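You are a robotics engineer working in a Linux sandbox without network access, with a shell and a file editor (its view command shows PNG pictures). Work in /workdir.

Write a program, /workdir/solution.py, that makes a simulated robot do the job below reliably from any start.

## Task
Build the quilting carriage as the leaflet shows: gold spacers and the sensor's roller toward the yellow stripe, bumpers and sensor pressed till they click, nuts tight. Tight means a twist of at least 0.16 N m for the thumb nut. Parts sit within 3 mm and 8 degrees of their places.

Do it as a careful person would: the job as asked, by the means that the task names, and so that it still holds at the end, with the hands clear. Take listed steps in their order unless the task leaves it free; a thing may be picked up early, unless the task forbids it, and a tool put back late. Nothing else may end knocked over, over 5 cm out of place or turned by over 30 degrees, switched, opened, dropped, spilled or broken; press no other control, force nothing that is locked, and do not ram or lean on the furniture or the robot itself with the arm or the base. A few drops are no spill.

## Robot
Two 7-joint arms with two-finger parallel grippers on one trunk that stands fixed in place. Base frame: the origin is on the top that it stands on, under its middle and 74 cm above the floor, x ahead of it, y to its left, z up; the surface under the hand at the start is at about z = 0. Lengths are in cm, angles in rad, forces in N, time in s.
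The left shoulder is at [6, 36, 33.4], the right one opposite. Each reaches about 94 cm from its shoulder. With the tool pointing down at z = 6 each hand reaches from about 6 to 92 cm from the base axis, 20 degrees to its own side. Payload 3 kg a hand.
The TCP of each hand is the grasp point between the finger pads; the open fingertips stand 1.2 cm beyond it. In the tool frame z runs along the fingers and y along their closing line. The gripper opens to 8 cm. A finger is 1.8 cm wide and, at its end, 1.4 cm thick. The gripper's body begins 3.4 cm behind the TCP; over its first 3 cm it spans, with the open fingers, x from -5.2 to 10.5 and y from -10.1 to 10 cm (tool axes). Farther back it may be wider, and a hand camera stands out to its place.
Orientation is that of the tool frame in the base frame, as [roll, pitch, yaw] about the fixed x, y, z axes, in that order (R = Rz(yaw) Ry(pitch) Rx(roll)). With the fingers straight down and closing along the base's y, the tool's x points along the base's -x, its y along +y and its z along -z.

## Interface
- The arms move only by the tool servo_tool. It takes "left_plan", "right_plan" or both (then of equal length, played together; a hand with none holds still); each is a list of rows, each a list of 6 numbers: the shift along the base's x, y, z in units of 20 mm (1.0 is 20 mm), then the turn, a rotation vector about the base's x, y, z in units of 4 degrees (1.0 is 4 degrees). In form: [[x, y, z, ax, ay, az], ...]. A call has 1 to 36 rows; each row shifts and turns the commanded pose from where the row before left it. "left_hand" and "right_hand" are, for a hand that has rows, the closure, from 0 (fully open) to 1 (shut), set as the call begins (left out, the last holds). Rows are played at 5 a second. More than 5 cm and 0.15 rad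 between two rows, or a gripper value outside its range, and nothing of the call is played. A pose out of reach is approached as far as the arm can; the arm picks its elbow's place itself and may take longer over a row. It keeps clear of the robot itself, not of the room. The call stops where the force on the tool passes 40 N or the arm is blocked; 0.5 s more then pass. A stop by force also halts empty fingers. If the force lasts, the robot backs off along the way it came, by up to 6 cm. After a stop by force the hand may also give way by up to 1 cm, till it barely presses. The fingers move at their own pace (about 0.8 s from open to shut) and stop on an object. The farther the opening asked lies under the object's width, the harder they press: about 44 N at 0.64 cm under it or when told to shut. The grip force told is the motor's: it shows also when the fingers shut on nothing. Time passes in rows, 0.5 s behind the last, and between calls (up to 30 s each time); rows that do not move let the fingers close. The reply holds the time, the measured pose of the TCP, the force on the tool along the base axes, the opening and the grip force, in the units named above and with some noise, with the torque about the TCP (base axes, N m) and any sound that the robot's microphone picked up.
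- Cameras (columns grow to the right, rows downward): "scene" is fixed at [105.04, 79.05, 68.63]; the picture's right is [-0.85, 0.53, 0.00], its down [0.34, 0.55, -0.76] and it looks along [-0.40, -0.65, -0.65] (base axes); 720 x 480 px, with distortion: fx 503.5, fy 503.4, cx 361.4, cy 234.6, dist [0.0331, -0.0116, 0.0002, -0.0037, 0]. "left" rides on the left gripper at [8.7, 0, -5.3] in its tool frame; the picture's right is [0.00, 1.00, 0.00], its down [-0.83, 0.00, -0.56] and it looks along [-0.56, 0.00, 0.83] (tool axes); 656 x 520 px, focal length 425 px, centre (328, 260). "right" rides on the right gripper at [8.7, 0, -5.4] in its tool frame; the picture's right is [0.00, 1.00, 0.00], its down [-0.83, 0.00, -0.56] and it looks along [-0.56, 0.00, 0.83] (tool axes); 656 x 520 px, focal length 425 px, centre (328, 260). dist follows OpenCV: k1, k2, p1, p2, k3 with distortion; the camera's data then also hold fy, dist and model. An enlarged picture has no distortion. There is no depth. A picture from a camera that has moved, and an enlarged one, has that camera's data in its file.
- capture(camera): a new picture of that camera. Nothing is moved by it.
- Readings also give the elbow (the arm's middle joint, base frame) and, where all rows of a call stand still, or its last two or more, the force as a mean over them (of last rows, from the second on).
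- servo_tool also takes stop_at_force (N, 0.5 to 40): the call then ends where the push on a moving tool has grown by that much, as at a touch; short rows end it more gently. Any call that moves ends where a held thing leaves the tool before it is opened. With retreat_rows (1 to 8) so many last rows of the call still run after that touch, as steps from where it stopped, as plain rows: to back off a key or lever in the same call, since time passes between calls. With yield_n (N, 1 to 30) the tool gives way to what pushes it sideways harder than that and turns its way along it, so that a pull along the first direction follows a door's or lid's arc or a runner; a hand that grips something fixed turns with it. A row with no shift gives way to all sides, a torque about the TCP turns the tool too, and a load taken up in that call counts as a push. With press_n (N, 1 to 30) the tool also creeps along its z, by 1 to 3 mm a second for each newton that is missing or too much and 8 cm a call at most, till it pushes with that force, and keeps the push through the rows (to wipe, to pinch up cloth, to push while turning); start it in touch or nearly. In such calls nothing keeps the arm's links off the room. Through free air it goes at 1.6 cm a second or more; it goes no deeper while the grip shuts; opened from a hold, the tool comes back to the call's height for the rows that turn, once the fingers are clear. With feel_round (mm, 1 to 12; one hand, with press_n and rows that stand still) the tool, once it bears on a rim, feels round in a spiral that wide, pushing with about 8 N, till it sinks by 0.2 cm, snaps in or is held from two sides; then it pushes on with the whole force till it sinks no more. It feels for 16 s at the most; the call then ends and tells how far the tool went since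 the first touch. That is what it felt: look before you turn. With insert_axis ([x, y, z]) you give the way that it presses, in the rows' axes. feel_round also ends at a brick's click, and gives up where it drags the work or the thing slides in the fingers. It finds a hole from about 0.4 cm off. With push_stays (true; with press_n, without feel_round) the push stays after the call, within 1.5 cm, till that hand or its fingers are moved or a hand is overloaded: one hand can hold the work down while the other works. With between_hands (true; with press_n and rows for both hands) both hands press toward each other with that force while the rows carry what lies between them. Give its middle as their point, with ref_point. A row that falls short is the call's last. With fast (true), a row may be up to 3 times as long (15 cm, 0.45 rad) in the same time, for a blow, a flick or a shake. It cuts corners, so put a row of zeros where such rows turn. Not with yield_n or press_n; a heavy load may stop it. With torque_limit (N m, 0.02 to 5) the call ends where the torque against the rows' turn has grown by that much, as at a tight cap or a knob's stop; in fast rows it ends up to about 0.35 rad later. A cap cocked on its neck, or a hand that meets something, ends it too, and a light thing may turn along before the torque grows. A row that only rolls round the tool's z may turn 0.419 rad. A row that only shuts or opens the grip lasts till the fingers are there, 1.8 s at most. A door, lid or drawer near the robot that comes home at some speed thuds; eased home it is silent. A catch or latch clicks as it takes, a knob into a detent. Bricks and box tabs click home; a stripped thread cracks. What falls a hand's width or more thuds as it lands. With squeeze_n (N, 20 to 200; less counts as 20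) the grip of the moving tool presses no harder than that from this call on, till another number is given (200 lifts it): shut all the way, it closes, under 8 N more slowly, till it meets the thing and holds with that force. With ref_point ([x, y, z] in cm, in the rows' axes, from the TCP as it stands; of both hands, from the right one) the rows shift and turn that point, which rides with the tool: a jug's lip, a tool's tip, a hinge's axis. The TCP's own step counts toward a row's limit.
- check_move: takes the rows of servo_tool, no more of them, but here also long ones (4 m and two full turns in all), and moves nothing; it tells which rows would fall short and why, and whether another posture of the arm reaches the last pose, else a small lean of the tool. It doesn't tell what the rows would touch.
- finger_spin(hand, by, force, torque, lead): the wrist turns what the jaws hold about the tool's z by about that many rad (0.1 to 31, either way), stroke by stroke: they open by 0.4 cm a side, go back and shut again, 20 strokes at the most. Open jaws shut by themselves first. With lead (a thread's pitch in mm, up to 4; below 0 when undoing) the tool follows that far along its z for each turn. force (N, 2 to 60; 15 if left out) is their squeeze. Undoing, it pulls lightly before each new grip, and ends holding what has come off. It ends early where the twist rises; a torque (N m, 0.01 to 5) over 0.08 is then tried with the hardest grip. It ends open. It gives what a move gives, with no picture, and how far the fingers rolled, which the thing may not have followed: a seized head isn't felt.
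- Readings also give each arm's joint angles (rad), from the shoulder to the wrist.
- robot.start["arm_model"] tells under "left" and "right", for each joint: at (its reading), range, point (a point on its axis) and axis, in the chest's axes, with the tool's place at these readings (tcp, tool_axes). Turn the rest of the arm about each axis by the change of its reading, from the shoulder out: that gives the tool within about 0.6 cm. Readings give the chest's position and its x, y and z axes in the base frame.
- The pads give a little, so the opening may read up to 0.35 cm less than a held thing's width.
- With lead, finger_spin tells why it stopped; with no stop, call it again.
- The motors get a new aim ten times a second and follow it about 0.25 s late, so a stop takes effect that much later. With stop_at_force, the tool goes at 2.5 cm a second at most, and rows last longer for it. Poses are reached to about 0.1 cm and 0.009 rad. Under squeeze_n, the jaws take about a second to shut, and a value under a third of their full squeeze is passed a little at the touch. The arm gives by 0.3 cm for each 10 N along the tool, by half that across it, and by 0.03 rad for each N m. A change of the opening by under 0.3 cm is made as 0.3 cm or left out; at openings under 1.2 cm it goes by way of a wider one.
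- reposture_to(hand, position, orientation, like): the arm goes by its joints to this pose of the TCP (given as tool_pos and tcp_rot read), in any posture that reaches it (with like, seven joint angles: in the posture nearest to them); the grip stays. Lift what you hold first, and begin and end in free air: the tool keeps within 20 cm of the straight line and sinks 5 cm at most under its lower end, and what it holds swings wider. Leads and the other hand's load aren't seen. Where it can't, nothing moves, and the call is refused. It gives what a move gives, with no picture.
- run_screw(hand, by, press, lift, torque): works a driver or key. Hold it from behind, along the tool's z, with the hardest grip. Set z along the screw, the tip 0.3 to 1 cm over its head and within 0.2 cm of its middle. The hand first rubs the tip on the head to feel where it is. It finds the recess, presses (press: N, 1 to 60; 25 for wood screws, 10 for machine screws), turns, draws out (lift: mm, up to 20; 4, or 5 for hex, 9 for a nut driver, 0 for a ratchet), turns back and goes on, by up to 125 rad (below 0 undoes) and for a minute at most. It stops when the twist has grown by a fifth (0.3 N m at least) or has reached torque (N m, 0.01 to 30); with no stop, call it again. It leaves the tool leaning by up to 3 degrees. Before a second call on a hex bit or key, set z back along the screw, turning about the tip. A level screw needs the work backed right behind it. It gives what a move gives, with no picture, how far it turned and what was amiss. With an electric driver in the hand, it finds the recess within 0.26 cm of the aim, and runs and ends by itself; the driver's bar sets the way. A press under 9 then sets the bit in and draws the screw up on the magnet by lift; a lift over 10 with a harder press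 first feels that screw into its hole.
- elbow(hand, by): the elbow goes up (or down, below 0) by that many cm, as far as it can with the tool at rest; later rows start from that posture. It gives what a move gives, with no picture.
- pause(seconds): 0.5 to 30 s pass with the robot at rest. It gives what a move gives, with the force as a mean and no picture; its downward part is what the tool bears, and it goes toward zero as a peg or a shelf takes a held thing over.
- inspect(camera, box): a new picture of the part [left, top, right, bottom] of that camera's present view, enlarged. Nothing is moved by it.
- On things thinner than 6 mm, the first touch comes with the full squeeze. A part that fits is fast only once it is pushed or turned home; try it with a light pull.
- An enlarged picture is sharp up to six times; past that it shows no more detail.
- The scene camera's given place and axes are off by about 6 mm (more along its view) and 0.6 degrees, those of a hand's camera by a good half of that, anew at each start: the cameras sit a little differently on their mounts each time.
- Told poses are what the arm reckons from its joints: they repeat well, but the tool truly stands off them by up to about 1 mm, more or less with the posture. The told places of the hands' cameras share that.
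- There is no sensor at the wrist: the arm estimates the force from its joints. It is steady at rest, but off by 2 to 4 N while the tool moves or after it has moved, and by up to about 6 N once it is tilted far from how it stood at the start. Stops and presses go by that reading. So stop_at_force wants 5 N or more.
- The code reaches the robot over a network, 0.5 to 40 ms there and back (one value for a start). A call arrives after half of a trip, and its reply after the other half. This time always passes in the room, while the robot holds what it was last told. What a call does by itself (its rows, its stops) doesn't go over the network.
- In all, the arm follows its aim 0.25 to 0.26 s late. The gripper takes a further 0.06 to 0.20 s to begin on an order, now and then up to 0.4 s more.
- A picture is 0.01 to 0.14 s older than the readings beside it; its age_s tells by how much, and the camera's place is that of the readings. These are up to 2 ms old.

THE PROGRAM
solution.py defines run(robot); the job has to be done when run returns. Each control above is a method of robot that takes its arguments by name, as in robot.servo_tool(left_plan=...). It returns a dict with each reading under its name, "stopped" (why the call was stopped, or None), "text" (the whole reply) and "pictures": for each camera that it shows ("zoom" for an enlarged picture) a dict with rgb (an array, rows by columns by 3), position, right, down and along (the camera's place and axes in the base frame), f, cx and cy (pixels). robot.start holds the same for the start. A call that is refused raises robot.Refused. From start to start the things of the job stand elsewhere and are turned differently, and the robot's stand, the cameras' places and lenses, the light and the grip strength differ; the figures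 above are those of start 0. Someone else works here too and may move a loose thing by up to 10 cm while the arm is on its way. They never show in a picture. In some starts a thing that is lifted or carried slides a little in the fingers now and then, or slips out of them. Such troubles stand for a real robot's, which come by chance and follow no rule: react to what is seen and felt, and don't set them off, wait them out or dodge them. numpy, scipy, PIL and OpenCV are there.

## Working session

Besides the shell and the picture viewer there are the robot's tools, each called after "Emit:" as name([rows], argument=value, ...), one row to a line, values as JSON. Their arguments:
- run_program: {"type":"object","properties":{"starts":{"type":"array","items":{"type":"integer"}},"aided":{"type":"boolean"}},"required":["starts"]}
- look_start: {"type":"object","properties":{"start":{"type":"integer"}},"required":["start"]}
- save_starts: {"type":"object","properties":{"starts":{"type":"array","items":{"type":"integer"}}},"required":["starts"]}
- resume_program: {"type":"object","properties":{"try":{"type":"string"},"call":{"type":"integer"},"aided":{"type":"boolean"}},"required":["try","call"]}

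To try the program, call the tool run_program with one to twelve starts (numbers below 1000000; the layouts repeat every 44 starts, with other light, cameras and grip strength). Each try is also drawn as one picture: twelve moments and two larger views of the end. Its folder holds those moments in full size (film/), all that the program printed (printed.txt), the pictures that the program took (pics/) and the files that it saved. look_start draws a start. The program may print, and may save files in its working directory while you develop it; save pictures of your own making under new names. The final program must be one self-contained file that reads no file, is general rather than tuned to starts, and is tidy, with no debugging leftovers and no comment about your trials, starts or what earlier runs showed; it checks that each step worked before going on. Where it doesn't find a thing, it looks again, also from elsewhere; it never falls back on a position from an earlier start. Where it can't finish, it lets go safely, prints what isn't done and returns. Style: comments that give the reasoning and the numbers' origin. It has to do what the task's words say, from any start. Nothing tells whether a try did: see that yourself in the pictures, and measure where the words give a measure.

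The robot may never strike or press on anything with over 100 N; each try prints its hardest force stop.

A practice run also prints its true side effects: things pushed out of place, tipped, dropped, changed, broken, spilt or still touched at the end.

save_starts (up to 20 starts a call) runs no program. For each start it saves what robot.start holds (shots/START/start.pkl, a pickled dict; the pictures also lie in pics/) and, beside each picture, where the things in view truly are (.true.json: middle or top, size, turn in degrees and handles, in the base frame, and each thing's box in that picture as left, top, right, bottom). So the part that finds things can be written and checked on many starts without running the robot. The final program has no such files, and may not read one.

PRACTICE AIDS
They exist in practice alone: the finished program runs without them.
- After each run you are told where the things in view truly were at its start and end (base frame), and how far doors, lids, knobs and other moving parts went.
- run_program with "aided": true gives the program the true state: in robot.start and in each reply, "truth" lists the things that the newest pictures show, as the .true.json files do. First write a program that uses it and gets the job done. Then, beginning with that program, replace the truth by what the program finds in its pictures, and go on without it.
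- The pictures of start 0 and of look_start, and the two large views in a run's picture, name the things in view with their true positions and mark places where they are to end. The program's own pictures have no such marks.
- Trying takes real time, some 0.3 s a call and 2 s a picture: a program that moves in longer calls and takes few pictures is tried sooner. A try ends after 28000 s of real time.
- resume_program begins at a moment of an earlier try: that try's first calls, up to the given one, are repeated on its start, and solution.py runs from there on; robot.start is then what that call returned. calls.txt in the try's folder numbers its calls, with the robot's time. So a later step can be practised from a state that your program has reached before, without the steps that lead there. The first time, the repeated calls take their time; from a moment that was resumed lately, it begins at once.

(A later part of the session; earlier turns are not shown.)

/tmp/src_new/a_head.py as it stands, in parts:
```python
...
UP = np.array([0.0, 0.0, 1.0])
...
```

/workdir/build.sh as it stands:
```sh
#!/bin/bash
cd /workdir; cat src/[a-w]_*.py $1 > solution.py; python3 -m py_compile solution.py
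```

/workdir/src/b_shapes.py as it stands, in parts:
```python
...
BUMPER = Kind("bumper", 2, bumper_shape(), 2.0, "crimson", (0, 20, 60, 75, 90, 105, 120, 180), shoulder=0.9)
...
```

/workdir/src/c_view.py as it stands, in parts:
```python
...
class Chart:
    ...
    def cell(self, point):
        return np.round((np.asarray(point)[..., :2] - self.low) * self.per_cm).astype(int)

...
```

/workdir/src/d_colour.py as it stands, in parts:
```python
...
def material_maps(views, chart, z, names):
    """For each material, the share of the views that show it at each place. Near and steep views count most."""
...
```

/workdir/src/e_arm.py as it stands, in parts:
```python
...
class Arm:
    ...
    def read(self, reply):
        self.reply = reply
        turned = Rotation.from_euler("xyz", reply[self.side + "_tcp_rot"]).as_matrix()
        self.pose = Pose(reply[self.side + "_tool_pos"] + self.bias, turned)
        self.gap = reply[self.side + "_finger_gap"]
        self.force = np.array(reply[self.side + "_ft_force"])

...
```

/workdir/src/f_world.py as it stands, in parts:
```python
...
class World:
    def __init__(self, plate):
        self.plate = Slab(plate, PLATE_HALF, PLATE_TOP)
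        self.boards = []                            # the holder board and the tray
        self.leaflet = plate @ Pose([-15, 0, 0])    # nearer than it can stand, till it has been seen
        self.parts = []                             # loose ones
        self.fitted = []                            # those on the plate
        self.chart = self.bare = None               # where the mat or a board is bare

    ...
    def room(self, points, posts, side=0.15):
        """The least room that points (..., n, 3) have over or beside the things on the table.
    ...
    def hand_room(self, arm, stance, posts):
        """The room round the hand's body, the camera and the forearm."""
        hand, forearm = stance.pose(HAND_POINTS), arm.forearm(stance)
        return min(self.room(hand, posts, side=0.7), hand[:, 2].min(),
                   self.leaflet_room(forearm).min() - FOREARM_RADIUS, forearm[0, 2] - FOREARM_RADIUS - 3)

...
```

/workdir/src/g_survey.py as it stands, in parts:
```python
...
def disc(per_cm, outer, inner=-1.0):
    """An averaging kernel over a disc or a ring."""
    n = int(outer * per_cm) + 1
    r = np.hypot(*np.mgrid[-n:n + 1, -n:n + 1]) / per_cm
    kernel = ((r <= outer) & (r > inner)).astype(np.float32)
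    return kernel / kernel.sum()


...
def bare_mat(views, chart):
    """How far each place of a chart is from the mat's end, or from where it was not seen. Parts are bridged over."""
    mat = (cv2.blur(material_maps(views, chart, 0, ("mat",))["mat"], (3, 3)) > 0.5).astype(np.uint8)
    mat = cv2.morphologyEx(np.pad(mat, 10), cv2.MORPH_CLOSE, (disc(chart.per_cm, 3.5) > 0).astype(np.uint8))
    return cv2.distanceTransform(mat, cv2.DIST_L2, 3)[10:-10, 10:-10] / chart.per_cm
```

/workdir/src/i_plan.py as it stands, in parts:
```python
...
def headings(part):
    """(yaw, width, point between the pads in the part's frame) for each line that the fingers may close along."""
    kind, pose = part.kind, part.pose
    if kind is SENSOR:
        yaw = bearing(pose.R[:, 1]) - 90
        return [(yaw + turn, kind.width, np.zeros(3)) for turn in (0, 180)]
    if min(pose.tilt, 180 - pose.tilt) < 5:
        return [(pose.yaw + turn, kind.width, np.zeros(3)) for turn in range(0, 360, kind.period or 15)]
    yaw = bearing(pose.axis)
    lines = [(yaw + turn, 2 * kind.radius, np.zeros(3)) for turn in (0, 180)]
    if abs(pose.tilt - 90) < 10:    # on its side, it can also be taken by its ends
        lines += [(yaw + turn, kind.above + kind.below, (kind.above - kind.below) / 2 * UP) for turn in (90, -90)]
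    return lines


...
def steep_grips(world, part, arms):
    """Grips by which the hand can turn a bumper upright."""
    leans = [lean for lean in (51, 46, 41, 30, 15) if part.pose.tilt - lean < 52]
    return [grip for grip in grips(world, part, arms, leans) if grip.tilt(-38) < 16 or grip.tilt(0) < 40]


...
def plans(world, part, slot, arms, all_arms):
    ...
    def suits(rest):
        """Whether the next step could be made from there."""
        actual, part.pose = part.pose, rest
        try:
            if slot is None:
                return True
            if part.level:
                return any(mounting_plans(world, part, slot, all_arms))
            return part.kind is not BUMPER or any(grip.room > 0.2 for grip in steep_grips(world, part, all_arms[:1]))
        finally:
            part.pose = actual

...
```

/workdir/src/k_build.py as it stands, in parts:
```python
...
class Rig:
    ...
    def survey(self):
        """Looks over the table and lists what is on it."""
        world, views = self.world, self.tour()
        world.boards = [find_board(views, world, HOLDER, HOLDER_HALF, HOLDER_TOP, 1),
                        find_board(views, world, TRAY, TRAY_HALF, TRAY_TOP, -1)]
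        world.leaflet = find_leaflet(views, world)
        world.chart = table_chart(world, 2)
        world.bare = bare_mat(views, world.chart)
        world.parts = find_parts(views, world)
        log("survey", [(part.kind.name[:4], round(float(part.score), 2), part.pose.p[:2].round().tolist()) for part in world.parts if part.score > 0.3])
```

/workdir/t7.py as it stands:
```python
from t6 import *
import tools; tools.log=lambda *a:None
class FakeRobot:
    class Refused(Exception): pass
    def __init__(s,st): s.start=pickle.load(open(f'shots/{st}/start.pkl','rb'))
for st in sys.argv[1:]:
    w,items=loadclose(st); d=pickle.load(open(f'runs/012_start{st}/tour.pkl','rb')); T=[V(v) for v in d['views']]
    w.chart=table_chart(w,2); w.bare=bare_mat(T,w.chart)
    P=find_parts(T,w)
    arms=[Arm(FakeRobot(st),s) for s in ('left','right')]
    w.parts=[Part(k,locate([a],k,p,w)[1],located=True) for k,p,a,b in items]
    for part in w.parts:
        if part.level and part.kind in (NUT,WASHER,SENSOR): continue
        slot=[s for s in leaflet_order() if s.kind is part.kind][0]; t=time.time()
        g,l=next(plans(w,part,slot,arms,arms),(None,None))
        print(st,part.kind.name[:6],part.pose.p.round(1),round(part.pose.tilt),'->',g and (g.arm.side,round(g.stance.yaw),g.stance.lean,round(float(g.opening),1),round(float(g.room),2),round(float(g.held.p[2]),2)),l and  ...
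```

```bash
cd /workdir && python3 - <<'E'
s=open('src/i_plan.py').read()
s=s.replace('''    lines = [(yaw + turn, 2 * kind.radius, np.zeros(3)) for turn in (0, 180)]
''','''    # A bumper is taken high on its head, so that leaning fingers clear the board when it is stood up.
    lines = [(yaw + turn, 2 * kind.radius, 0.4 * UP * (kind is BUMPER)) for turn in (0, 180)]
''')
s=s.replace("for grip in steep_grips(world, part, all_arms[:1]))","for grip in steep_grips(world, part, all_arms))")
open('src/i_plan.py','w').write(s)

s=open('src/f_world.py').read()
s=s.replace('''        return min(self.room(hand, posts, side=0.7), hand[:, 2].min(),''','''        if self.cloth is not None:
            cells = np.clip(self.chart.cell(hand), 0, np.array(self.cloth.shape) - 1)
            hand[:, 2] -= 1.0 * self.cloth[cells[:, 0], cells[:, 1]]    # the quilt is under 1 cm thick
        return min(self.room(hand, posts, side=0.7), hand[:, 2].min(),''')
s=s.replace("self.chart = self.bare = None               # where the mat or a board is bare","self.chart = self.bare = self.cloth = None  # maps of the open mat and of the quilt")
open('src/f_world.py','w').write(s)
s=open('src/g_survey.py').read()
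s+='''

def cloth_map(views, chart):
    """Where the quilt lies: yellow that is far wider than a spacer or the stripe."""
    yellow = (material_maps(views, chart, 0, ("yellow",))["yellow"] > 0.5).astype(np.uint8)
    kernel = (disc(chart.per_cm, 2.5) > 0).astype(np.uint8)
    return cv2.dilate(cv2.erode(yellow, kernel), kernel, iterations=2)
'''
open('src/g_survey.py','w').write(s)
s=open('src/k_build.py').read()
s=s.replace("        world.bare = bare_mat(views, world.chart)\n","        world.bare, world.cloth = bare_mat(views, world.chart), cloth_map(views, world.chart)\n")
open('src/k_build.py','w').write(s)
E
sed -i 's/w.bare=bare_mat(T,w.chart)/w.bare=bare_mat(T,w.chart); w.cloth=cloth_map(T,w.chart)/' t7.py; python3 t7.py 25 7 42 0 3 10 | grep "bumper"; ./build.sh
```

```text
25 bumper [60.9 58.8  1. ] 90 -> ('left', 9, 46.0, 3.2, 0.51, 0.87) (array([64.2, 47.8,  2.9]), -75, -38.0, 6, True) 0.1s
25 bumper [41.  27.6  1. ] 90 -> ('left', 9, 30.0, 3.2, 0.21, 0.38) (array([58.7, -9.6,  2.6]), -90, 30.0, 90, False) 0.3s
7 bumper [70.2 57.1  1. ] 90 -> ('left', -50, 41.0, 3.2, 0.29, 0.84) (array([64.5, 47.5,  2.9]), -105, -38.0, 11, True) 0.1s
7 bumper [69.2 27.6  1. ] 90 -> ('left', 21, 30.0, 3.2, 1.11, 0.38) (array([ 56.5, -10.5,   2.6]), -90, 30.0, 90, False) 0.2s
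42 bumper [74.6 27.4  1.1] 103 -> ('left', -77, 15.0, 3.2, 0.2, 0.6) (array([77.4, 30. ,  1.8]), 90, 15.0, 103, False) 0.1s
42 bumper [73.6  8.   1. ] 90 -> ('left', -100, 15.0, 3.2, 0.16, 0.48) (array([82.4, 30.5,  1.7]), -90, 15.0, 90, False) 0.4s
0 bumper [61.  58.5  1. ] 90 -> ('left', -4, -15.0, 3.2, 2.06, 0.48) (array([59.6, 61.4,  1.7]), 0, -15.0, 90, False) 0.1s
0 bumper [69.7 55.4  1. ] 90 -> ('left', -27, 30.0, 3.2, 1.42, 0.38) (array([51.1, 61.9,  1.8]), -60, 30.0, 90, False) 0.3s
3 bumper [62.2 58.2  1. ] 90 -> ('left', 108, 51.0, 3.2, 0.3, 0.89) (array([58.9, 47.9,  2.9]), -90, -38.0, 1, True) 0.1s
3 bumper [57.7 53.8  1. ] 89 -> ('left', 87, 0.0, 3.7, 1.03, 0.58) (array([53.9, 60.2,  1.6]), -150, 0.0, 89, False) 0.5s
10 bumper [49.8 59.9  1. ] 90 -> ('left', 13, 41.0, 3.2, 0.3, 0.84) (array([64.4, 47.5,  2.9]), -75, -38.0, 11, True) 0.1s
10 bumper [70.9 30.5  1. ] 90 -> ('left', -62, -15.0, 3.2, 0.23, 0.48) (array([ 59.1, -11. ,   2.5]), 0, -15.0, 90, False) 0.3s
```

Emit:
run_program(starts=[44,25,7])

```text
start 44: the program ran to its end; ended at 900 s after 650 calls; force stops 0; side effects: none; picture: runs/015_start44/film.png
truly, at the start (base frame, cm): carriage plate middle [56.0, 14.0, 2.5], turned 90.0 degrees; hexagonal spacer middle [42.2, 14.7, 0.6], turned -71.0 degrees; steel washer middle [64.2, 33.7, 2.2], turned 87.0 degrees; grooved wheel middle [51.0, -21.0, 1.6], turned 90.0 degrees; hexagonal spacer middle [63.0, -22.1, 1.4], turned 141.0 degrees; grooved wheel middle [70.8, 4.1, 0.8], turned -47.0 degrees; steel washer middle [58.6, 34.0, 2.2], turned 87.0 degrees; round spacer middle [69.1, -23.0, 0.9], turned 84.0 degrees; steel washer middle [53.0, 34.2, 2.2], turned 87.0 degrees; grooved wheel middle [53.6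, -32.5, 0.8], turned 52.0 degrees; round spacer middle [59.8, -12.5, 1.4], turned -15.0 degrees; grooved wheel middle [47.8, -3.8, 1.6], turned 157.0 degrees; steel washer middle [47.4, 34.5, 2.2], turned 87.0 degrees; thumb nut middle [42.6, 37.3, 0.8], turned -53.0 degrees; stitch sensor middle [51.3, 47.1, 2.2], turned 87.0 degrees; thumb nut middle [58.9, 39.8, 2.0], turned 87.0 degrees
truly, at the end (base frame, cm): carriage plate middle [55.9, 14.0, 2.5], turned 90.0 degrees; hexagonal spacer middle [61.5, 21.5, 1.6], turned -71.0 degrees; steel washer middle [56.3, -11.0, 1.0], turned 96.0 degrees; grooved wheel middle [50.4, 21.5, 3.0], turned 90.0 degrees; hexagonal spacer middle [61.4, 6.5, 1.6], turned 141.0 degrees; grooved wheel middle [61.4, 21.6, 3.0], turned -47.0 degrees; steel washer middle [66.4, 59.0, 0.2], turned 72.0 degrees; round spacer middle [50.4, 6.5, 1.6], turned -126.0 degrees; steel washer middle [53.8, 61.5, 0.2], turned 102.0 degrees; grooved wheel middle [50.4, 6.5, 3.0], turned 52.0 degrees; round spacer middle [50.4, 21.5, 1.6], turned -24.0 degrees; grooved wheel middle [61.4, 6.6, 3.0], turned 156.0 degrees; steel washer middle [36.3, 46.5, 0.2], turned 68.0 degrees; thumb nut middle [42.6, 37.3, 0.8], turned -53.0 degrees; stitch sensor middle [57.0, 14.0, 2.0], turned 90.0 degrees; thumb nut middle [58.9, 39.7, 2.0], turned 87.0 degrees

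start 25: the program ran to its end; ended at 1178 s after 919 calls; force stops 0; side effects: none; picture: runs/015_start25/film.png
truly, at the start (base frame, cm): carriage plate middle [55.9, 15.0, 2.5], turned 90.0 degrees; hexagonal spacer middle [50.1, -11.7, 1.4], turned -132.0 degrees; steel washer middle [64.4, 34.5, 2.2], turned 90.0 degrees; grooved wheel middle [53.2, -20.4, 1.6], turned 95.0 degrees; hexagonal spacer middle [32.8, -13.3, 0.6], turned -112.0 degrees; grooved wheel middle [56.7, -33.9, 0.8], turned 11.0 degrees; steel washer middle [58.8, 34.5, 2.2], turned 90.0 degrees; round spacer middle [70.4, -19.3, 1.0], turned -66.0 degrees; steel washer middle [53.2, 34.5, 2.2], turned 90.0 degrees; grooved wheel middle [63.4, -24.6, 1.3], turned 15.0 degrees; round spacer middle [47.3, -19.6, 1.4], turned 161.0 degrees; grooved wheel middle [70.8, 13.1, 0.8], turned -5.0 degrees; steel washer middle [47.6, 34.5, 2.2], turned 90.0 degrees; thumb nut middle [69.8, 42.1, 1.3], turned -90.0 degrees; stitch sensor middle [50.9, 47.3, 2.2], turned 90.0 degrees; thumb nut middle [58.8, 40.3, 2.0], turned 90.0 degrees
truly, at the end (base frame, cm): carriage plate middle [55.7, 14.9, 2.5], turned 91.0 degrees; steel washer middle [35.3, 44.4, 0.2], turned 99.0 degrees; grooved wheel middle [61.3, 7.4, 3.0], turned 93.0 degrees; grooved wheel middle [50.3, 7.3, 3.0], turned 15.0 degrees; steel washer middle [55.5, -10.5, 1.0], turned 74.0 degrees; round spacer middle [50.3, 7.3, 1.6], turned -60.0 degrees; steel washer middle [63.0, -15.6, 1.0], turned 105.0 degrees; grooved wheel middle [50.1, 22.3, 3.0], turned 39.0 degrees; grooved wheel middle [61.1, 22.5, 3.0], turned -5.0 degrees; steel washer middle [53.1, 61.9, 0.2], turned 106.0 degrees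; thumb nut middle [69.8, 42.1, 1.3], turned -90.0 degrees; stitch sensor middle [56.8, 14.9, 2.0], turned 91.0 degrees; thumb nut middle [58.8, 40.2, 2.0], turned 90.0 degrees; thumb nut middle [53.2, 40.2, 2.0], turned 90.0 degrees; rubber bumper middle [55.8, 3.3, 1.6], turned 105.0 degrees; thumb nut middle [43.5, 47.7, 1.2], turned 99.0 degrees

start 7: the program crashed; ended at 19 s after 17 calls; force stops 0; side effects: none; picture: runs/015_start7/film.png
truly, at the start (base frame, cm): carriage plate middle [56.0, 14.0, 2.5], turned 90.0 degrees; hexagonal spacer middle [42.2, 5.0, 0.6], turned 154.0 degrees; steel washer middle [64.4, 34.5, 2.2], turned 90.0 degrees; grooved wheel middle [51.0, -21.0, 1.6], turned 90.0 degrees; hexagonal spacer middle [71.3, 13.5, 0.6], turned 57.0 degrees; grooved wheel middle [32.3, -10.5, 0.8], turned 154.0 degrees; steel washer middle [58.8, 34.5, 2.2], turned 90.0 degrees; round spacer middle [41.8, 16.9, 0.6], turned -50.0 degrees; steel washer middle [53.2, 34.5, 2.2], turned 90.0 degrees; grooved wheel middle [71.8, -3.5, 0.8], turned 148.0 degrees; round spacer middle [40.0, 10.0, 0.6], turned 134.0 degrees; grooved wheel middle [67.8, -12.6, 1.6], turned 133.0 degrees; steel washer middle [47.6, 34.5, 2.2], turned 90.0 degrees; thumb nut middle [42.1, 33.8, 0.8], turned 137.0 degrees; stitch sensor middle [50.9, 47.3, 2.2], turned 90.0 degrees; thumb nut middle [58.8, 40.3, 2.0], turned 90.0 degrees
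truly, at the end (base frame, cm): carriage plate middle [56.0, 14.0, 2.5], turned 90.0 degrees; hexagonal spacer middle [42.2, 5.0, 0.6], turned 154.0 degrees; steel washer middle [64.4, 34.5, 2.2], turned 90.0 degrees; grooved wheel middle [51.0, -21.0, 1.6], turned 90.0 degrees; hexagonal spacer middle [71.3, 13.5, 0.6], turned 57.0 degrees; grooved wheel middle [32.3, -10.5, 0.8], turned 154.0 degrees; steel washer middle [58.8, 34.5, 2.2], turned 90.0 degrees; round spacer middle [41.8, 16.9, 0.6], turned -50.0 degrees; steel washer middle [53.2, 34.5, 2.2], turned 90.0 degrees; grooved wheel middle [71.8, -3.5, 0.8], turned 148.0 degrees; round spacer middle [40.0, 10.0, 0.6], turned 134.0 degrees; grooved wheel middle [67.8, -12.6, 1.6], turned 133.0 degrees; steel washer middle [47.6, 34.5, 2.2], turned 90.0 degrees; thumb nut middle [42.1, 33.8, 0.8], turned 137.0 degrees; stitch sensor middle [50.9, 47.3, 2.2], turned 90.0 degrees; thumb nut middle [58.8, 40.3, 2.0], turned 90.0 degrees
Traceback (most recent call last):
  File "solution.py", line 1831, in run
    Job(robot).build()
    ~~~~~~~~~~~~~~~~^^
  File "solution.py", line 1806, in build
    self.calibrate(arm)
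    ~~~~~~~~~~~~~~^^^^^
  File "solution.py", line 1511, in calibrate
    raise Trouble(f"too few views of the plate to calibrate the {arm.side} camera")
<run_path>.Trouble: too few views of the plate to calibrate the right camera
```

```bash
cd /workdir; cat runs/015_start7/log.txt | cut -c1-150; grep -v "^   [lr] \|^    \[v\|^plate\|^leaflet\|^look\|^plan\|^survey" runs/015_start44/log.txt | cut -c1-170 | head -80
```

```text
   l 7  [38.98 57.94 33.98] miss [-0.03 -0.06 -0.02] gap 8.01 F [ 0. -0. -1.]  
   r 7  [56.43 14.52 17.01] miss [-0.07  0.02  0.01] gap 8.01 F [ 2.  0. -1.]  
plate 0.83 [56.41 13.87  0.35] -0.07
   r 15  [56.6  14.47 16.98] miss [ 0.1  -0.03 -0.02] gap 8.01 F [ 1. -2. -1.]  
plate 0.6 [56.28 14.7   0.02] -0.46
   r 15  [56.46 14.54 16.97] miss [-0.04  0.04 -0.03] gap 8.01 F [ 1. -1. -0.]  
plate 0.92 [55.69 14.13  0.29] -0.13
   r 15  [56.54 14.46 17.02] miss [ 0.04 -0.04  0.02] gap 8.01 F [ 0. -3.  0.]  
plate 0.49 [55.84 13.89 -0.09] -0.01
   r 5  [51.43 10.29 16.99] miss [-0.01  0.03 -0.01] gap 8.01 F [ 2. -2. -2.]  
plate 0.86 [55.78 13.61  0.18] -0.01
calib [-0.28  0.48 -0.19 -0.   -0.   -0.   56.   14.02 -0.01 -0.02  0.   -0.  ] 3.04 5
calib [-0.09 -0.14 -0.47 -0.    0.    0.   56.   13.96 -0.03 -0.02  0.   -0.  ] 1.32 6
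===== sensor at (0, 0) on the plate 72.3 94
grip 0.85 [ 0.   -0.06 -0.01] 0.9 alt 0.9 [ 0.06 -0.04 -0.07] 4.5
sight 0.98 [ 0. -0. -0.]
VERIFY sensor at (0, 0) on the plate 0.84 [0.02 0.03 0.07] 2.7
===== bumper at (0, -11.6) on the plate 109.7 153
grip 0.75 [-0.   -0.01  0.01] 0.2 alt 0.77 [-0.03 -0.02  0.03] 0.2
sight 0.98 [ 0.03  0.09 -0.  ]
grip 0.8 [ 0.01 -0.02  0.  ] 0.8 alt 0.82 [ 0.01 -0.03  0.  ] 1.2
sight 0.98 [-0.03 -0.02 -0.  ]
VERIFY bumper at (0, -11.6) on the plate 0.83 [-0.05 -0.02  0.01] 0.3
===== bumper at (0, 11.6) on the plate 193.2 314
grip 0.78 [ 0.06 -0.02  0.02] 0.1 alt 0.79 [ 0.06 -0.02  0.02] 0.3
sight 0.97 [ 0.09  0.06 -0.  ]
grip 0.84 [-0.02 -0.03 -0.01] 0.4 alt 0.85 [-0.01 -0.02 -0.02] 0.4
sight 0.99 [-0.07 -0.01 -0.  ]
VERIFY bumper at (0, 11.6) on the plate 0.82 [-0.08 -0.03  0.02] 0.2
===== gold spacer at (5.5, 7.5) on the plate 247.5 410
grip 0.96 [ 0.03  0.08 -0.01] 0.2 alt 0.96 [ 0.05  0.09 -0.02] 0.2
sight 0.86 [-0.08 -0.    0.  ]
VERIFY gold spacer at (5.5, 7.5) on the plate 0.9 [-0.06 -0.    0.01] 0.3
===== gold spacer at (5.5, -7.5) on the plate 276.3 463
grip 0.97 [-0.02 -0.02 -0.02] 0.1 alt 0.98 [-0.   -0.02 -0.03] 0.0
sight 0.83 [-0.04  0.05  0.  ]
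VERIFY gold spacer at (5.5, -7.5) on the plate 0.85 [-0.03  0.08 -0.01] 0.3
===== round spacer at (-5.5, 7.5) on the plate 288.1 530
grip 0.94 [-0.05 -0.01 -0.02] 0.6 alt 0.96 [-0.01 -0.   -0.06] 1.5
sight 0.81 [-0.03  0.08  0.  ]
VERIFY round spacer at (-5.5, 7.5) on the plate 0.84 [-0.03  0.07 -0.03] 0.3
===== round spacer at (-5.5, -7.5) on the plate 288.1 579
TROUBLE no round spacer where one was expected
===== round spacer at (-5.5, -7.5) on the plate 381.1 629
TROUBLE no round spacer where one was expected
===== round spacer at (-5.5, -7.5) on the plate 428.8 708
TROUBLE no round spacer where one was expected
===== round spacer at (-5.5, -7.5) on the plate 480.8 781
grip 0.95 [-0.06 -0.01 -0.03] 0.1 alt 0.96 [ 0.01 -0.01 -0.08] 0.5
sight 0.87 [0.03 0.02 0.  ]
VERIFY round spacer at (-5.5, -7.5) on the plate 0.81 [ 0.04 -0.01  0.02] 0.7
===== wheel at (5.5, 7.5) on the plate 480.8 873
grip 0.87 [ 0.   -0.09  0.02] 0.2 alt 0.87 [-0.   -0.09  0.02] 0.2
sight 0.88 [-0.04 -0.08 -0.  ]
VERIFY wheel at (5.5, 7.5) on the plate 0.87 [0.04 0.01 0.06] 0.2
===== wheel at (5.5, -7.5) on the plate 581.7 932
grip 0.87 [ 0.02 -0.09 -0.03] 0.2 alt 0.87 [ 0.02 -0.09 -0.03] 0.1
sight 0.83 [ 0.   -0.07  0.  ]
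VERIFY wheel at (5.5, -7.5) on the plate 0.88 [0.01 0.02 0.  ] 0.2
===== wheel at (-5.5, 7.5) on the plate 608.0 974
grip 0.86 [ 0.03 -0.08 -0.04] 0.5 alt 0.87 [ 0.06 -0.08 -0.05] 0.4
sight 0.76 [-0.02 -0.09  0.  ]
VERIFY wheel at (-5.5, 7.5) on the plate 0.88 [ 0.03 -0.1   0.02] 0.2
===== wheel at (-5.5, -7.5) on the plate 636.0 1023
grip 0.88 [-0.03 -0.02 -0.02] 0.2 alt 0.88 [-0.01 -0.02 -0.04] 0.3
sight 0.86 [-0.01 -0.03 -0.  ]
VERIFY wheel at (-5.5, -7.5) on the plate 0.88 [ 0.03 -0.03 -0.01] 0.3
===== washer at (5.5, 7.5) on the plate 640.2 1070
TROUBLE the fingers cannot get at a washer
===== washer at (5.5, 7.5) on the plate 727.9 1316
TROUBLE the fingers cannot get at a washer
===== washer at (5.5, 7.5) on the plate 782.5 1500
TROUBLE the fingers cannot get at a washer
===== washer at (5.5, 7.5) on the plate 835.8 1880
TROUBLE the fingers cannot get at a washer
===== washer at (5.5, 7.5) on the plate 888.5 2290
TROUBLE the fingers cannot get at a washer
===== washer at (5.5, 7.5) on the plate 894.0 2296
TROUBLE the fingers cannot get at a washer
GIVEUP washer at (5.5, 7.5) on the plate
```

```bash
cd /workdir && ls && wc -l src/*.py && cat build.sh && cat src/a_head.py src/a_log.py src/b_shapes.py
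```

```text
__pycache__
build.sh
mont.py
pics
runs
shots
solution.py
src
start0
t1.py
t2.py
t3.py
t4.py
t5.py
t6.py
t7.py
t8.py
tools.py
util.py
   84 src/a_head.py
   17 src/a_log.py
  225 src/b_shapes.py
  159 src/c_view.py
   90 src/d_colour.py
  196 src/e_arm.py
  166 src/f_world.py
  107 src/g_survey.py
   74 src/h_locate.py
  272 src/i_plan.py
  152 src/k_build.py
  289 src/l_job.py
   33 src/x_collect.py
   77 src/x_exp.py
   18 src/x_probe.py
 1959 total
#!/bin/bash
cd /workdir; cat src/[a-w]_*.py $1 > solution.py; python3 -m py_compile solution.py
"""Builds the quilting carriage in the leaflet's order: sensor, bumpers, spacers, wheels, washers, nuts.

Parts are found by colour in pictures from the hand cameras, and located by fitting their known
outlines to the edges in enlarged pictures. Every grasp and every fit is checked by sight or feel.
Lengths are in cm, angles in degrees unless a name says otherwise, forces in N.
"""
import itertools

import cv2
import numpy as np
from scipy.optimize import least_squares
from scipy.spatial.transform import Rotation

UP = np.array([0.0, 0.0, 1.0])


def unit(v):
    return v / np.maximum(np.linalg.norm(v, axis=-1, keepdims=True), 1e-12)


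def spin(vector):
    """Rotation matrix of a rotation vector in rad."""
    return cv2.Rodrigues(np.asarray(vector, float))[0]


def turn_z(degrees):
    return spin(np.radians(degrees) * UP)


def heading(degrees):
    return np.array([np.cos(np.radians(degrees)), np.sin(np.radians(degrees)), 0.0])


def bearing(v):
    return np.degrees(np.arctan2(v[1], v[0]))


def wrap(degrees):
    return (degrees + 180) % 360 - 180


def angle_between(a, b):
    return np.degrees(np.arccos(np.clip(unit(a) @ unit(b), -1, 1)))


def flat_distance(a, b):
    return np.hypot(a[0] - b[0], a[1] - b[1])


class Pose:
    """A rigid placement: position p and rotation matrix R."""

    def __init__(self, p=(0, 0, 0), R=None):
        self.p = np.array(p, float)
        self.R = np.eye(3) if R is None else np.array(R, float)

    def __call__(self, points):
        return np.asarray(points, float) @ self.R.T + self.p

    def __matmul__(self, other):
        return Pose(self(other.p), self.R @ other.R)

    def local(self, points):
        return (np.asarray(points, float) - self.p) @ self.R

    def inverse(self):
        return Pose(-self.p @ self.R, self.R.T)

    def shifted(self, by):
        return Pose(self.p + by, self.R)

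    @property
    def axis(self):
        return self.R[:, 2]

    @property
    def yaw(self):
        return bearing(self.R[:, 0])

    @property
    def tilt(self):
        return angle_between(self.axis, UP)


import time
T0=time.time(); np.set_printoptions(suppress=True,precision=2,linewidth=200)
def log(*a):
    with open("log.txt", "a") as f:
        print(*a, file=f)
N=[0]
def show(v,items,name):
    im=v.rgb.copy()
    for shape,pose in items:
        e=shape.outline(pose.local(v.camera.p)); P=pose(e[:,:3]); P=P[v.shows(P)]
        for u in v.project(P): cv2.circle(im,tuple((u*4).astype(int)),4,(0,255,255),-1,shift=2)
    N[0]+=1; cv2.imwrite(f'v{N[0]:03d}_{name}.jpg',im[...,::-1]); log(f'    [v{N[0]:03d}]')
def short(r):
    skip=('right_','chest','left_','right j','left j','time_s')
    return [l for l in r['text'].split('\n') if not l.startswith(skip)],[k for k in r if not k.startswith(('left','right','chest','text','pictures','time'))]


# ---------------------------------------------------------------- shapes of the things

class Shape:
    """The edges of a thing in its own frame, with the convex solids that can hide them."""

    def __init__(self, spacing=0.1):
        self.spacing = spacing
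        self.edges = np.zeros((0, 7))    # point, tangent, weight
        self.barrels = []                # round sides, whose outline depends on the eye
        self.solids = []                 # (normals, offsets)
        self.corners = []                # of each solid
        self.hull = np.zeros((0, 3))     # all of those together

    def line(self, a, b, weight=1.0, spacing=None):
        self.edges = np.vstack([self.edges, self._segment(a, b, weight, spacing or self.spacing)])
        return self

    @staticmethod
    def _segment(a, b, weight, spacing):
        a, b = np.array(a, float), np.array(b, float)
        n = max(2, int(np.linalg.norm(b - a) / spacing))
        points = a + (np.arange(n)[:, None] + 0.5) / n * (b - a)
        return np.hstack([points, np.tile(unit(b - a), (n, 1)), np.full((n, 1), weight)])

    def circle(self, r, z, weight=1.0, at=(0, 0)):
        t = np.linspace(0, 2 * np.pi, max(20, int(2 * np.pi * r / self.spacing)), endpoint=False)
        c, s = np.cos(t), np.sin(t)
        ring = np.stack([at[0] + r * c, at[1] + r * s, z + 0 * t, -s, c, 0 * t, weight + 0 * t], 1)
        self.edges = np.vstack([self.edges, ring])
        return self

    def polygon(self, corners, z, weight=1.0, spacing=None):
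        for a, b in zip(corners, np.roll(corners, -1, 0)):
            self.line([*a, z], [*b, z], weight, spacing)
        return self

    def prism(self, corners, z0, z1):
        """A solid over an anticlockwise polygon."""
        corners = np.array(corners, float)
        side = unit(np.roll(corners, -1, 0) - corners)
        normals = np.vstack([np.stack([side[:, 1], -side[:, 0], 0 * side[:, 0]], 1), UP, -UP])
        self.solids.append((normals, np.r_[(normals[:-2, :2] * corners).sum(1), z1, -z0]))
        self.corners.append(np.vstack([np.c_[corners, np.full(len(corners), z)] for z in (z0, z1)]))
        self.hull = np.vstack(self.corners)
        return self

    def cylinder(self, r, z0, z1, weight=1.0, at=(0, 0)):
        if weight:
            self.barrels.append((np.array(at, float), r, z0, z1, weight))
        return self.prism(regular(r, 24) + at, z0, z1)

    def hides(self, points, eye):
        """Which points lie behind a solid. Solids are shrunk by 0.1 mm, lest they hide their own edges."""
        hidden = np.zeros(len(points), bool)
        for normals, offsets in self.solids:
            room = offsets - 0.01 - points @ normals.T
            rate = (eye - points) @ normals.T
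            t = room / np.where(np.abs(rate) < 1e-9, 1e-9, rate)
            enter = np.where(rate < -1e-9, t, 0).max(1)
            leave = np.where(rate >= -1e-9, t, 1).min(1)
            hidden |= leave > np.maximum(enter, 0)
        return hidden

    def outline(self, eye, every=1):
        """The edge samples seen from an eye given in the thing's frame."""
        parts = [self.edges]
        for at, r, z0, z1, weight in self.barrels:
            to_eye = eye[:2] - at
            if np.linalg.norm(to_eye) > 1.5 * r:
                for sign in (-1, 1):
                    t = np.arctan2(to_eye[1], to_eye[0]) + sign * np.arccos(r / np.linalg.norm(to_eye))
                    xy = at + r * np.array([np.cos(t), np.sin(t)])
                    parts.append(self._segment([*xy, z0], [*xy, z1], weight, self.spacing))
        edges = np.vstack(parts)[::every]
        return edges[~self.hides(edges[:, :3], eye)]

    def lowest(self, R):
        """How far the thing reaches below its origin when it is turned by R."""
        return -(self.hull @ R[2]).min()


def regular(r, n):
    t = np.arange(n) * 2 * np.pi / n
    return r * np.stack([np.cos(t), np.sin(t)], 1)


def rectangle(x0, x1, y0, y1):
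    return np.array([[x0, y0], [x1, y0], [x1, y1], [x0, y1]], float)


# All sizes were measured in enlarged pictures. The plate's frame lies on the table under its
# middle, with x toward the yellow stripe.
PLATE_HALF = (8.5, 13.0)
PLATE_TOP = 1.0
STUD_TOP = 5.1
STUDS = np.array([[5.5, 7.5], [5.5, -7.5], [-5.5, 7.5], [-5.5, -7.5]])    # the stripe's pair first
BUMPER_HOLES = np.array([[0.0, -11.6], [0.0, 11.6]])
SENSOR_HOLES = np.array([[0.0, -1.2], [0.0, 1.2]])
STRIPE = (7.38, 8.22, -11.8, 11.8)

# The holder board carries the washers on pegs and has spare holes that take a bumper's stem.
HOLDER_HALF, HOLDER_TOP = (11.5, 10.0), 1.2
HOLDER_HOLES = np.array([[2.8, 5.7], [8.4, 5.7]])
PEGS, PEG_TOP = np.array([[-8.4, -6.9], [-2.8, -6.9], [2.8, -6.9], [8.4, -6.9]]), 2.0
TRAY_HALF, TRAY_TOP = (11.5, 10.5), 0.8


def holes_shape(r, places=((0, 0),)):
    shape = Shape(0.05)
    for at in places:
        shape.circle(r, 0, at=at)
    return shape


def board_shape(half, top, holes=()):
    shape = Shape(0.1).polygon(rectangle(-half[0], half[0], -half[1], half[1]), top, spacing=0.6)
    for at in holes:
        shape.circle(0.475, top, at=at)
    return shape


def plate_shape():
    shape = Shape()
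    for at in STUDS:
        shape.circle(0.3, STUD_TOP, at=at)
    for at in BUMPER_HOLES:
        shape.circle(0.44, PLATE_TOP, at=at)
    for at in SENSOR_HOLES:
        shape.circle(0.34, PLATE_TOP, at=at)
    hx, hy = PLATE_HALF
    for sign in (-1, 1):
        shape.line([sign * hx, 1.5 - hy, PLATE_TOP], [sign * hx, hy - 1.5, PLATE_TOP], 0.5, spacing=0.7)
        shape.line([1.5 - hx, sign * hy, PLATE_TOP], [hx - 1.5, sign * hy, PLATE_TOP], 0.5, spacing=0.5)
    return shape.polygon(rectangle(*STRIPE), PLATE_TOP, spacing=0.5)


def ring_shape(radius, face, half, side_weight):
    """A chamfered ring with a 9 mm bore. Bright steel mirrors the table, so its sides count for little."""
    shape = Shape().cylinder(radius, 0.05 - half, half - 0.05, side_weight).cylinder(face, -half, half, 0)
    for sign in (-1, 1):
        shape.circle(face, sign * half).circle(0.45, sign * half, 1.5).circle(radius, sign * (half - 0.05), side_weight / 2)
    return shape


def wheel_shape():
    shape = Shape(0.15).cylinder(2.33, -0.8, 0.8, 0)
    for sign in (-1, 1):
        shape.circle(2.33, sign * 0.8).circle(0.85, sign * 0.8).circle(0.45, sign * 0.8, 2)
        shape.circle(2.4, sign * 0.73, 0.5).cylinder(2.4, *sorted([sign * 0.4, sign * 0.73]))
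    return shape


def hexagon_shape():
    shape = Shape().prism(regular(1.1, 6), -0.6, 0.6).prism(regular(1.155, 6), -0.55, 0.55)
    for sign in (-1, 1):
        shape.polygon(regular(1.1, 6), sign * 0.6).polygon(regular(0.45, 6), sign * 0.6)
        shape.polygon(regular(1.155, 6), sign * 0.55, 0.4)
    for corner in regular(1.155, 6):
        shape.line([*corner, -0.55], [*corner, 0.55], 0.6)
    return shape


def nut_shape():
    """A ribbed knob on a brass boss."""
    shape = Shape().cylinder(1.27, -0.55, 0.55, 0).cylinder(1.34, -0.46, 0.46).cylinder(0.8, -1.05, -0.55)
    shape.circle(1.27, 0.55).circle(0.43, 0.55, 1.5).circle(1.34, 0.46, 0.3).circle(1.34, -0.48, 0.6)
    return shape.circle(0.8, -0.56).circle(0.8, -1.03).circle(0.43, -1.05)


def bumper_shape():
    """A chamfered head on a tapered stem."""
    shape = Shape().cylinder(1.0, -0.9, 0.7).cylinder(0.8, 0.7, 0.9, 0).cylinder(0.4, -1.37, -0.9, 1.5)
    shape.cylinder(0.27, -1.6, -1.37, 0)
    return shape.circle(1.0, -0.9).circle(1.0, 0.7, 0.7).circle(0.8, 0.9, 0.7).circle(0.27, -1.6)


def sensor_shape():
    """A box on two pegs, with the roller on an arm along x. The box's edges are rounded by about 1 mm."""
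    box = rectangle(-1.47, 1.47, -2.17, 2.17)
    shape = Shape(0.15).prism(box, -0.83, 0.82).polygon(box, 0.82).polygon(box, -0.83)
    for corner in box:
        shape.line([*corner, -0.83], [*corner, 0.82], 0.6)
    for at in SENSOR_HOLES:
        shape.cylinder(0.3, -1.55, -0.85, at=at)
    roller = (2.6, 0)
    shape.prism(rectangle(1.5, 3.1, -0.55, 0.55), -0.1, 0.95).cylinder(1.1, 0.95, 1.65, at=roller)
    return shape.circle(1.09, 0.96, at=roller).circle(1.09, 1.65, at=roller).circle(0.3, 1.85, 2, at=roller)


class Kind:
    """A kind of part. Its frame lies in the middle of what the fingers take, with z up once it is fitted."""

    def __init__(self, name, count, shape, width, colour, tilts, period=0, two_sided=False, shoulder=None):
        self.name, self.count, self.shape, self.colour = name, count, shape, colour
        self.width = width              # between the fingers
        self.tilts = tilts              # the attitudes that it is looked for in
        self.period = period            # the turn about its axis after which it looks the same; 0 if it is round
        self.two_sided = two_sided      # either face may be up
        self.below = shape.lowest(np.eye(3))
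        self.shoulder = shoulder or self.below    # the face that it is seated on lies this far under the origin
        self.above = shape.hull[:, 2].max()
        self.radius = np.linalg.norm(shape.hull[:, :2], axis=1).max()

    def attitudes(self):
        for tilt in self.tilts:
            level = tilt % 180 == 0
            for azimuth in range(0, max(self.period, 1), 10) if level else range(0, 360, 15):
                for roll in (0, 15, 30, 45) if self.period == 60 and not level else (0,):
                    yield tilt, turn_z(azimuth) @ spin([0, np.radians(tilt), 0]) @ turn_z(roll)


PLATE = plate_shape()
STUD = Shape(0.05).cylinder(0.4, -0.85, -0.1).circle(0.3, 0, 2).circle(0.4, -0.1)    # its bright tip, from the top
HOLDER = board_shape(HOLDER_HALF, HOLDER_TOP, HOLDER_HOLES)
TRAY = board_shape(TRAY_HALF, TRAY_TOP)
SENSOR = Kind("sensor", 1, sensor_shape(), 4.4, "azure", (0, 27, -27), 360, shoulder=0.85)
BUMPER = Kind("bumper", 2, bumper_shape(), 2.0, "crimson", (0, 20, 60, 75, 90, 105, 120, 180), shoulder=0.9)
GOLD = Kind("gold spacer", 2, hexagon_shape(), 2.0, "gold", (0, 20, 35, 50, 90), 60, two_sided=True)
ROUND = Kind("round spacer", 2, ring_shape(1.0, 0.95, 0.6, 0.5), 2.0, "steel", (0, 20, 35, 50, 90), two_sided=True)
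WHEEL = Kind("wheel", 4, wheel_shape(), 4.8, "white", (0, 12, 22, 35, 90), two_sided=True)
WASHER = Kind("washer", 4, ring_shape(1.1, 1.05, 0.15, 0.3), 2.2, "steel", (0, 15, 30), two_sided=True)
NUT = Kind("thumb nut", 4, nut_shape(), 2.7, "purple", (0, 22, 42, 57, 72, 90, 110, 155, 180))
KINDS = (SENSOR, BUMPER, GOLD, ROUND, WHEEL, WASHER, NUT)
```

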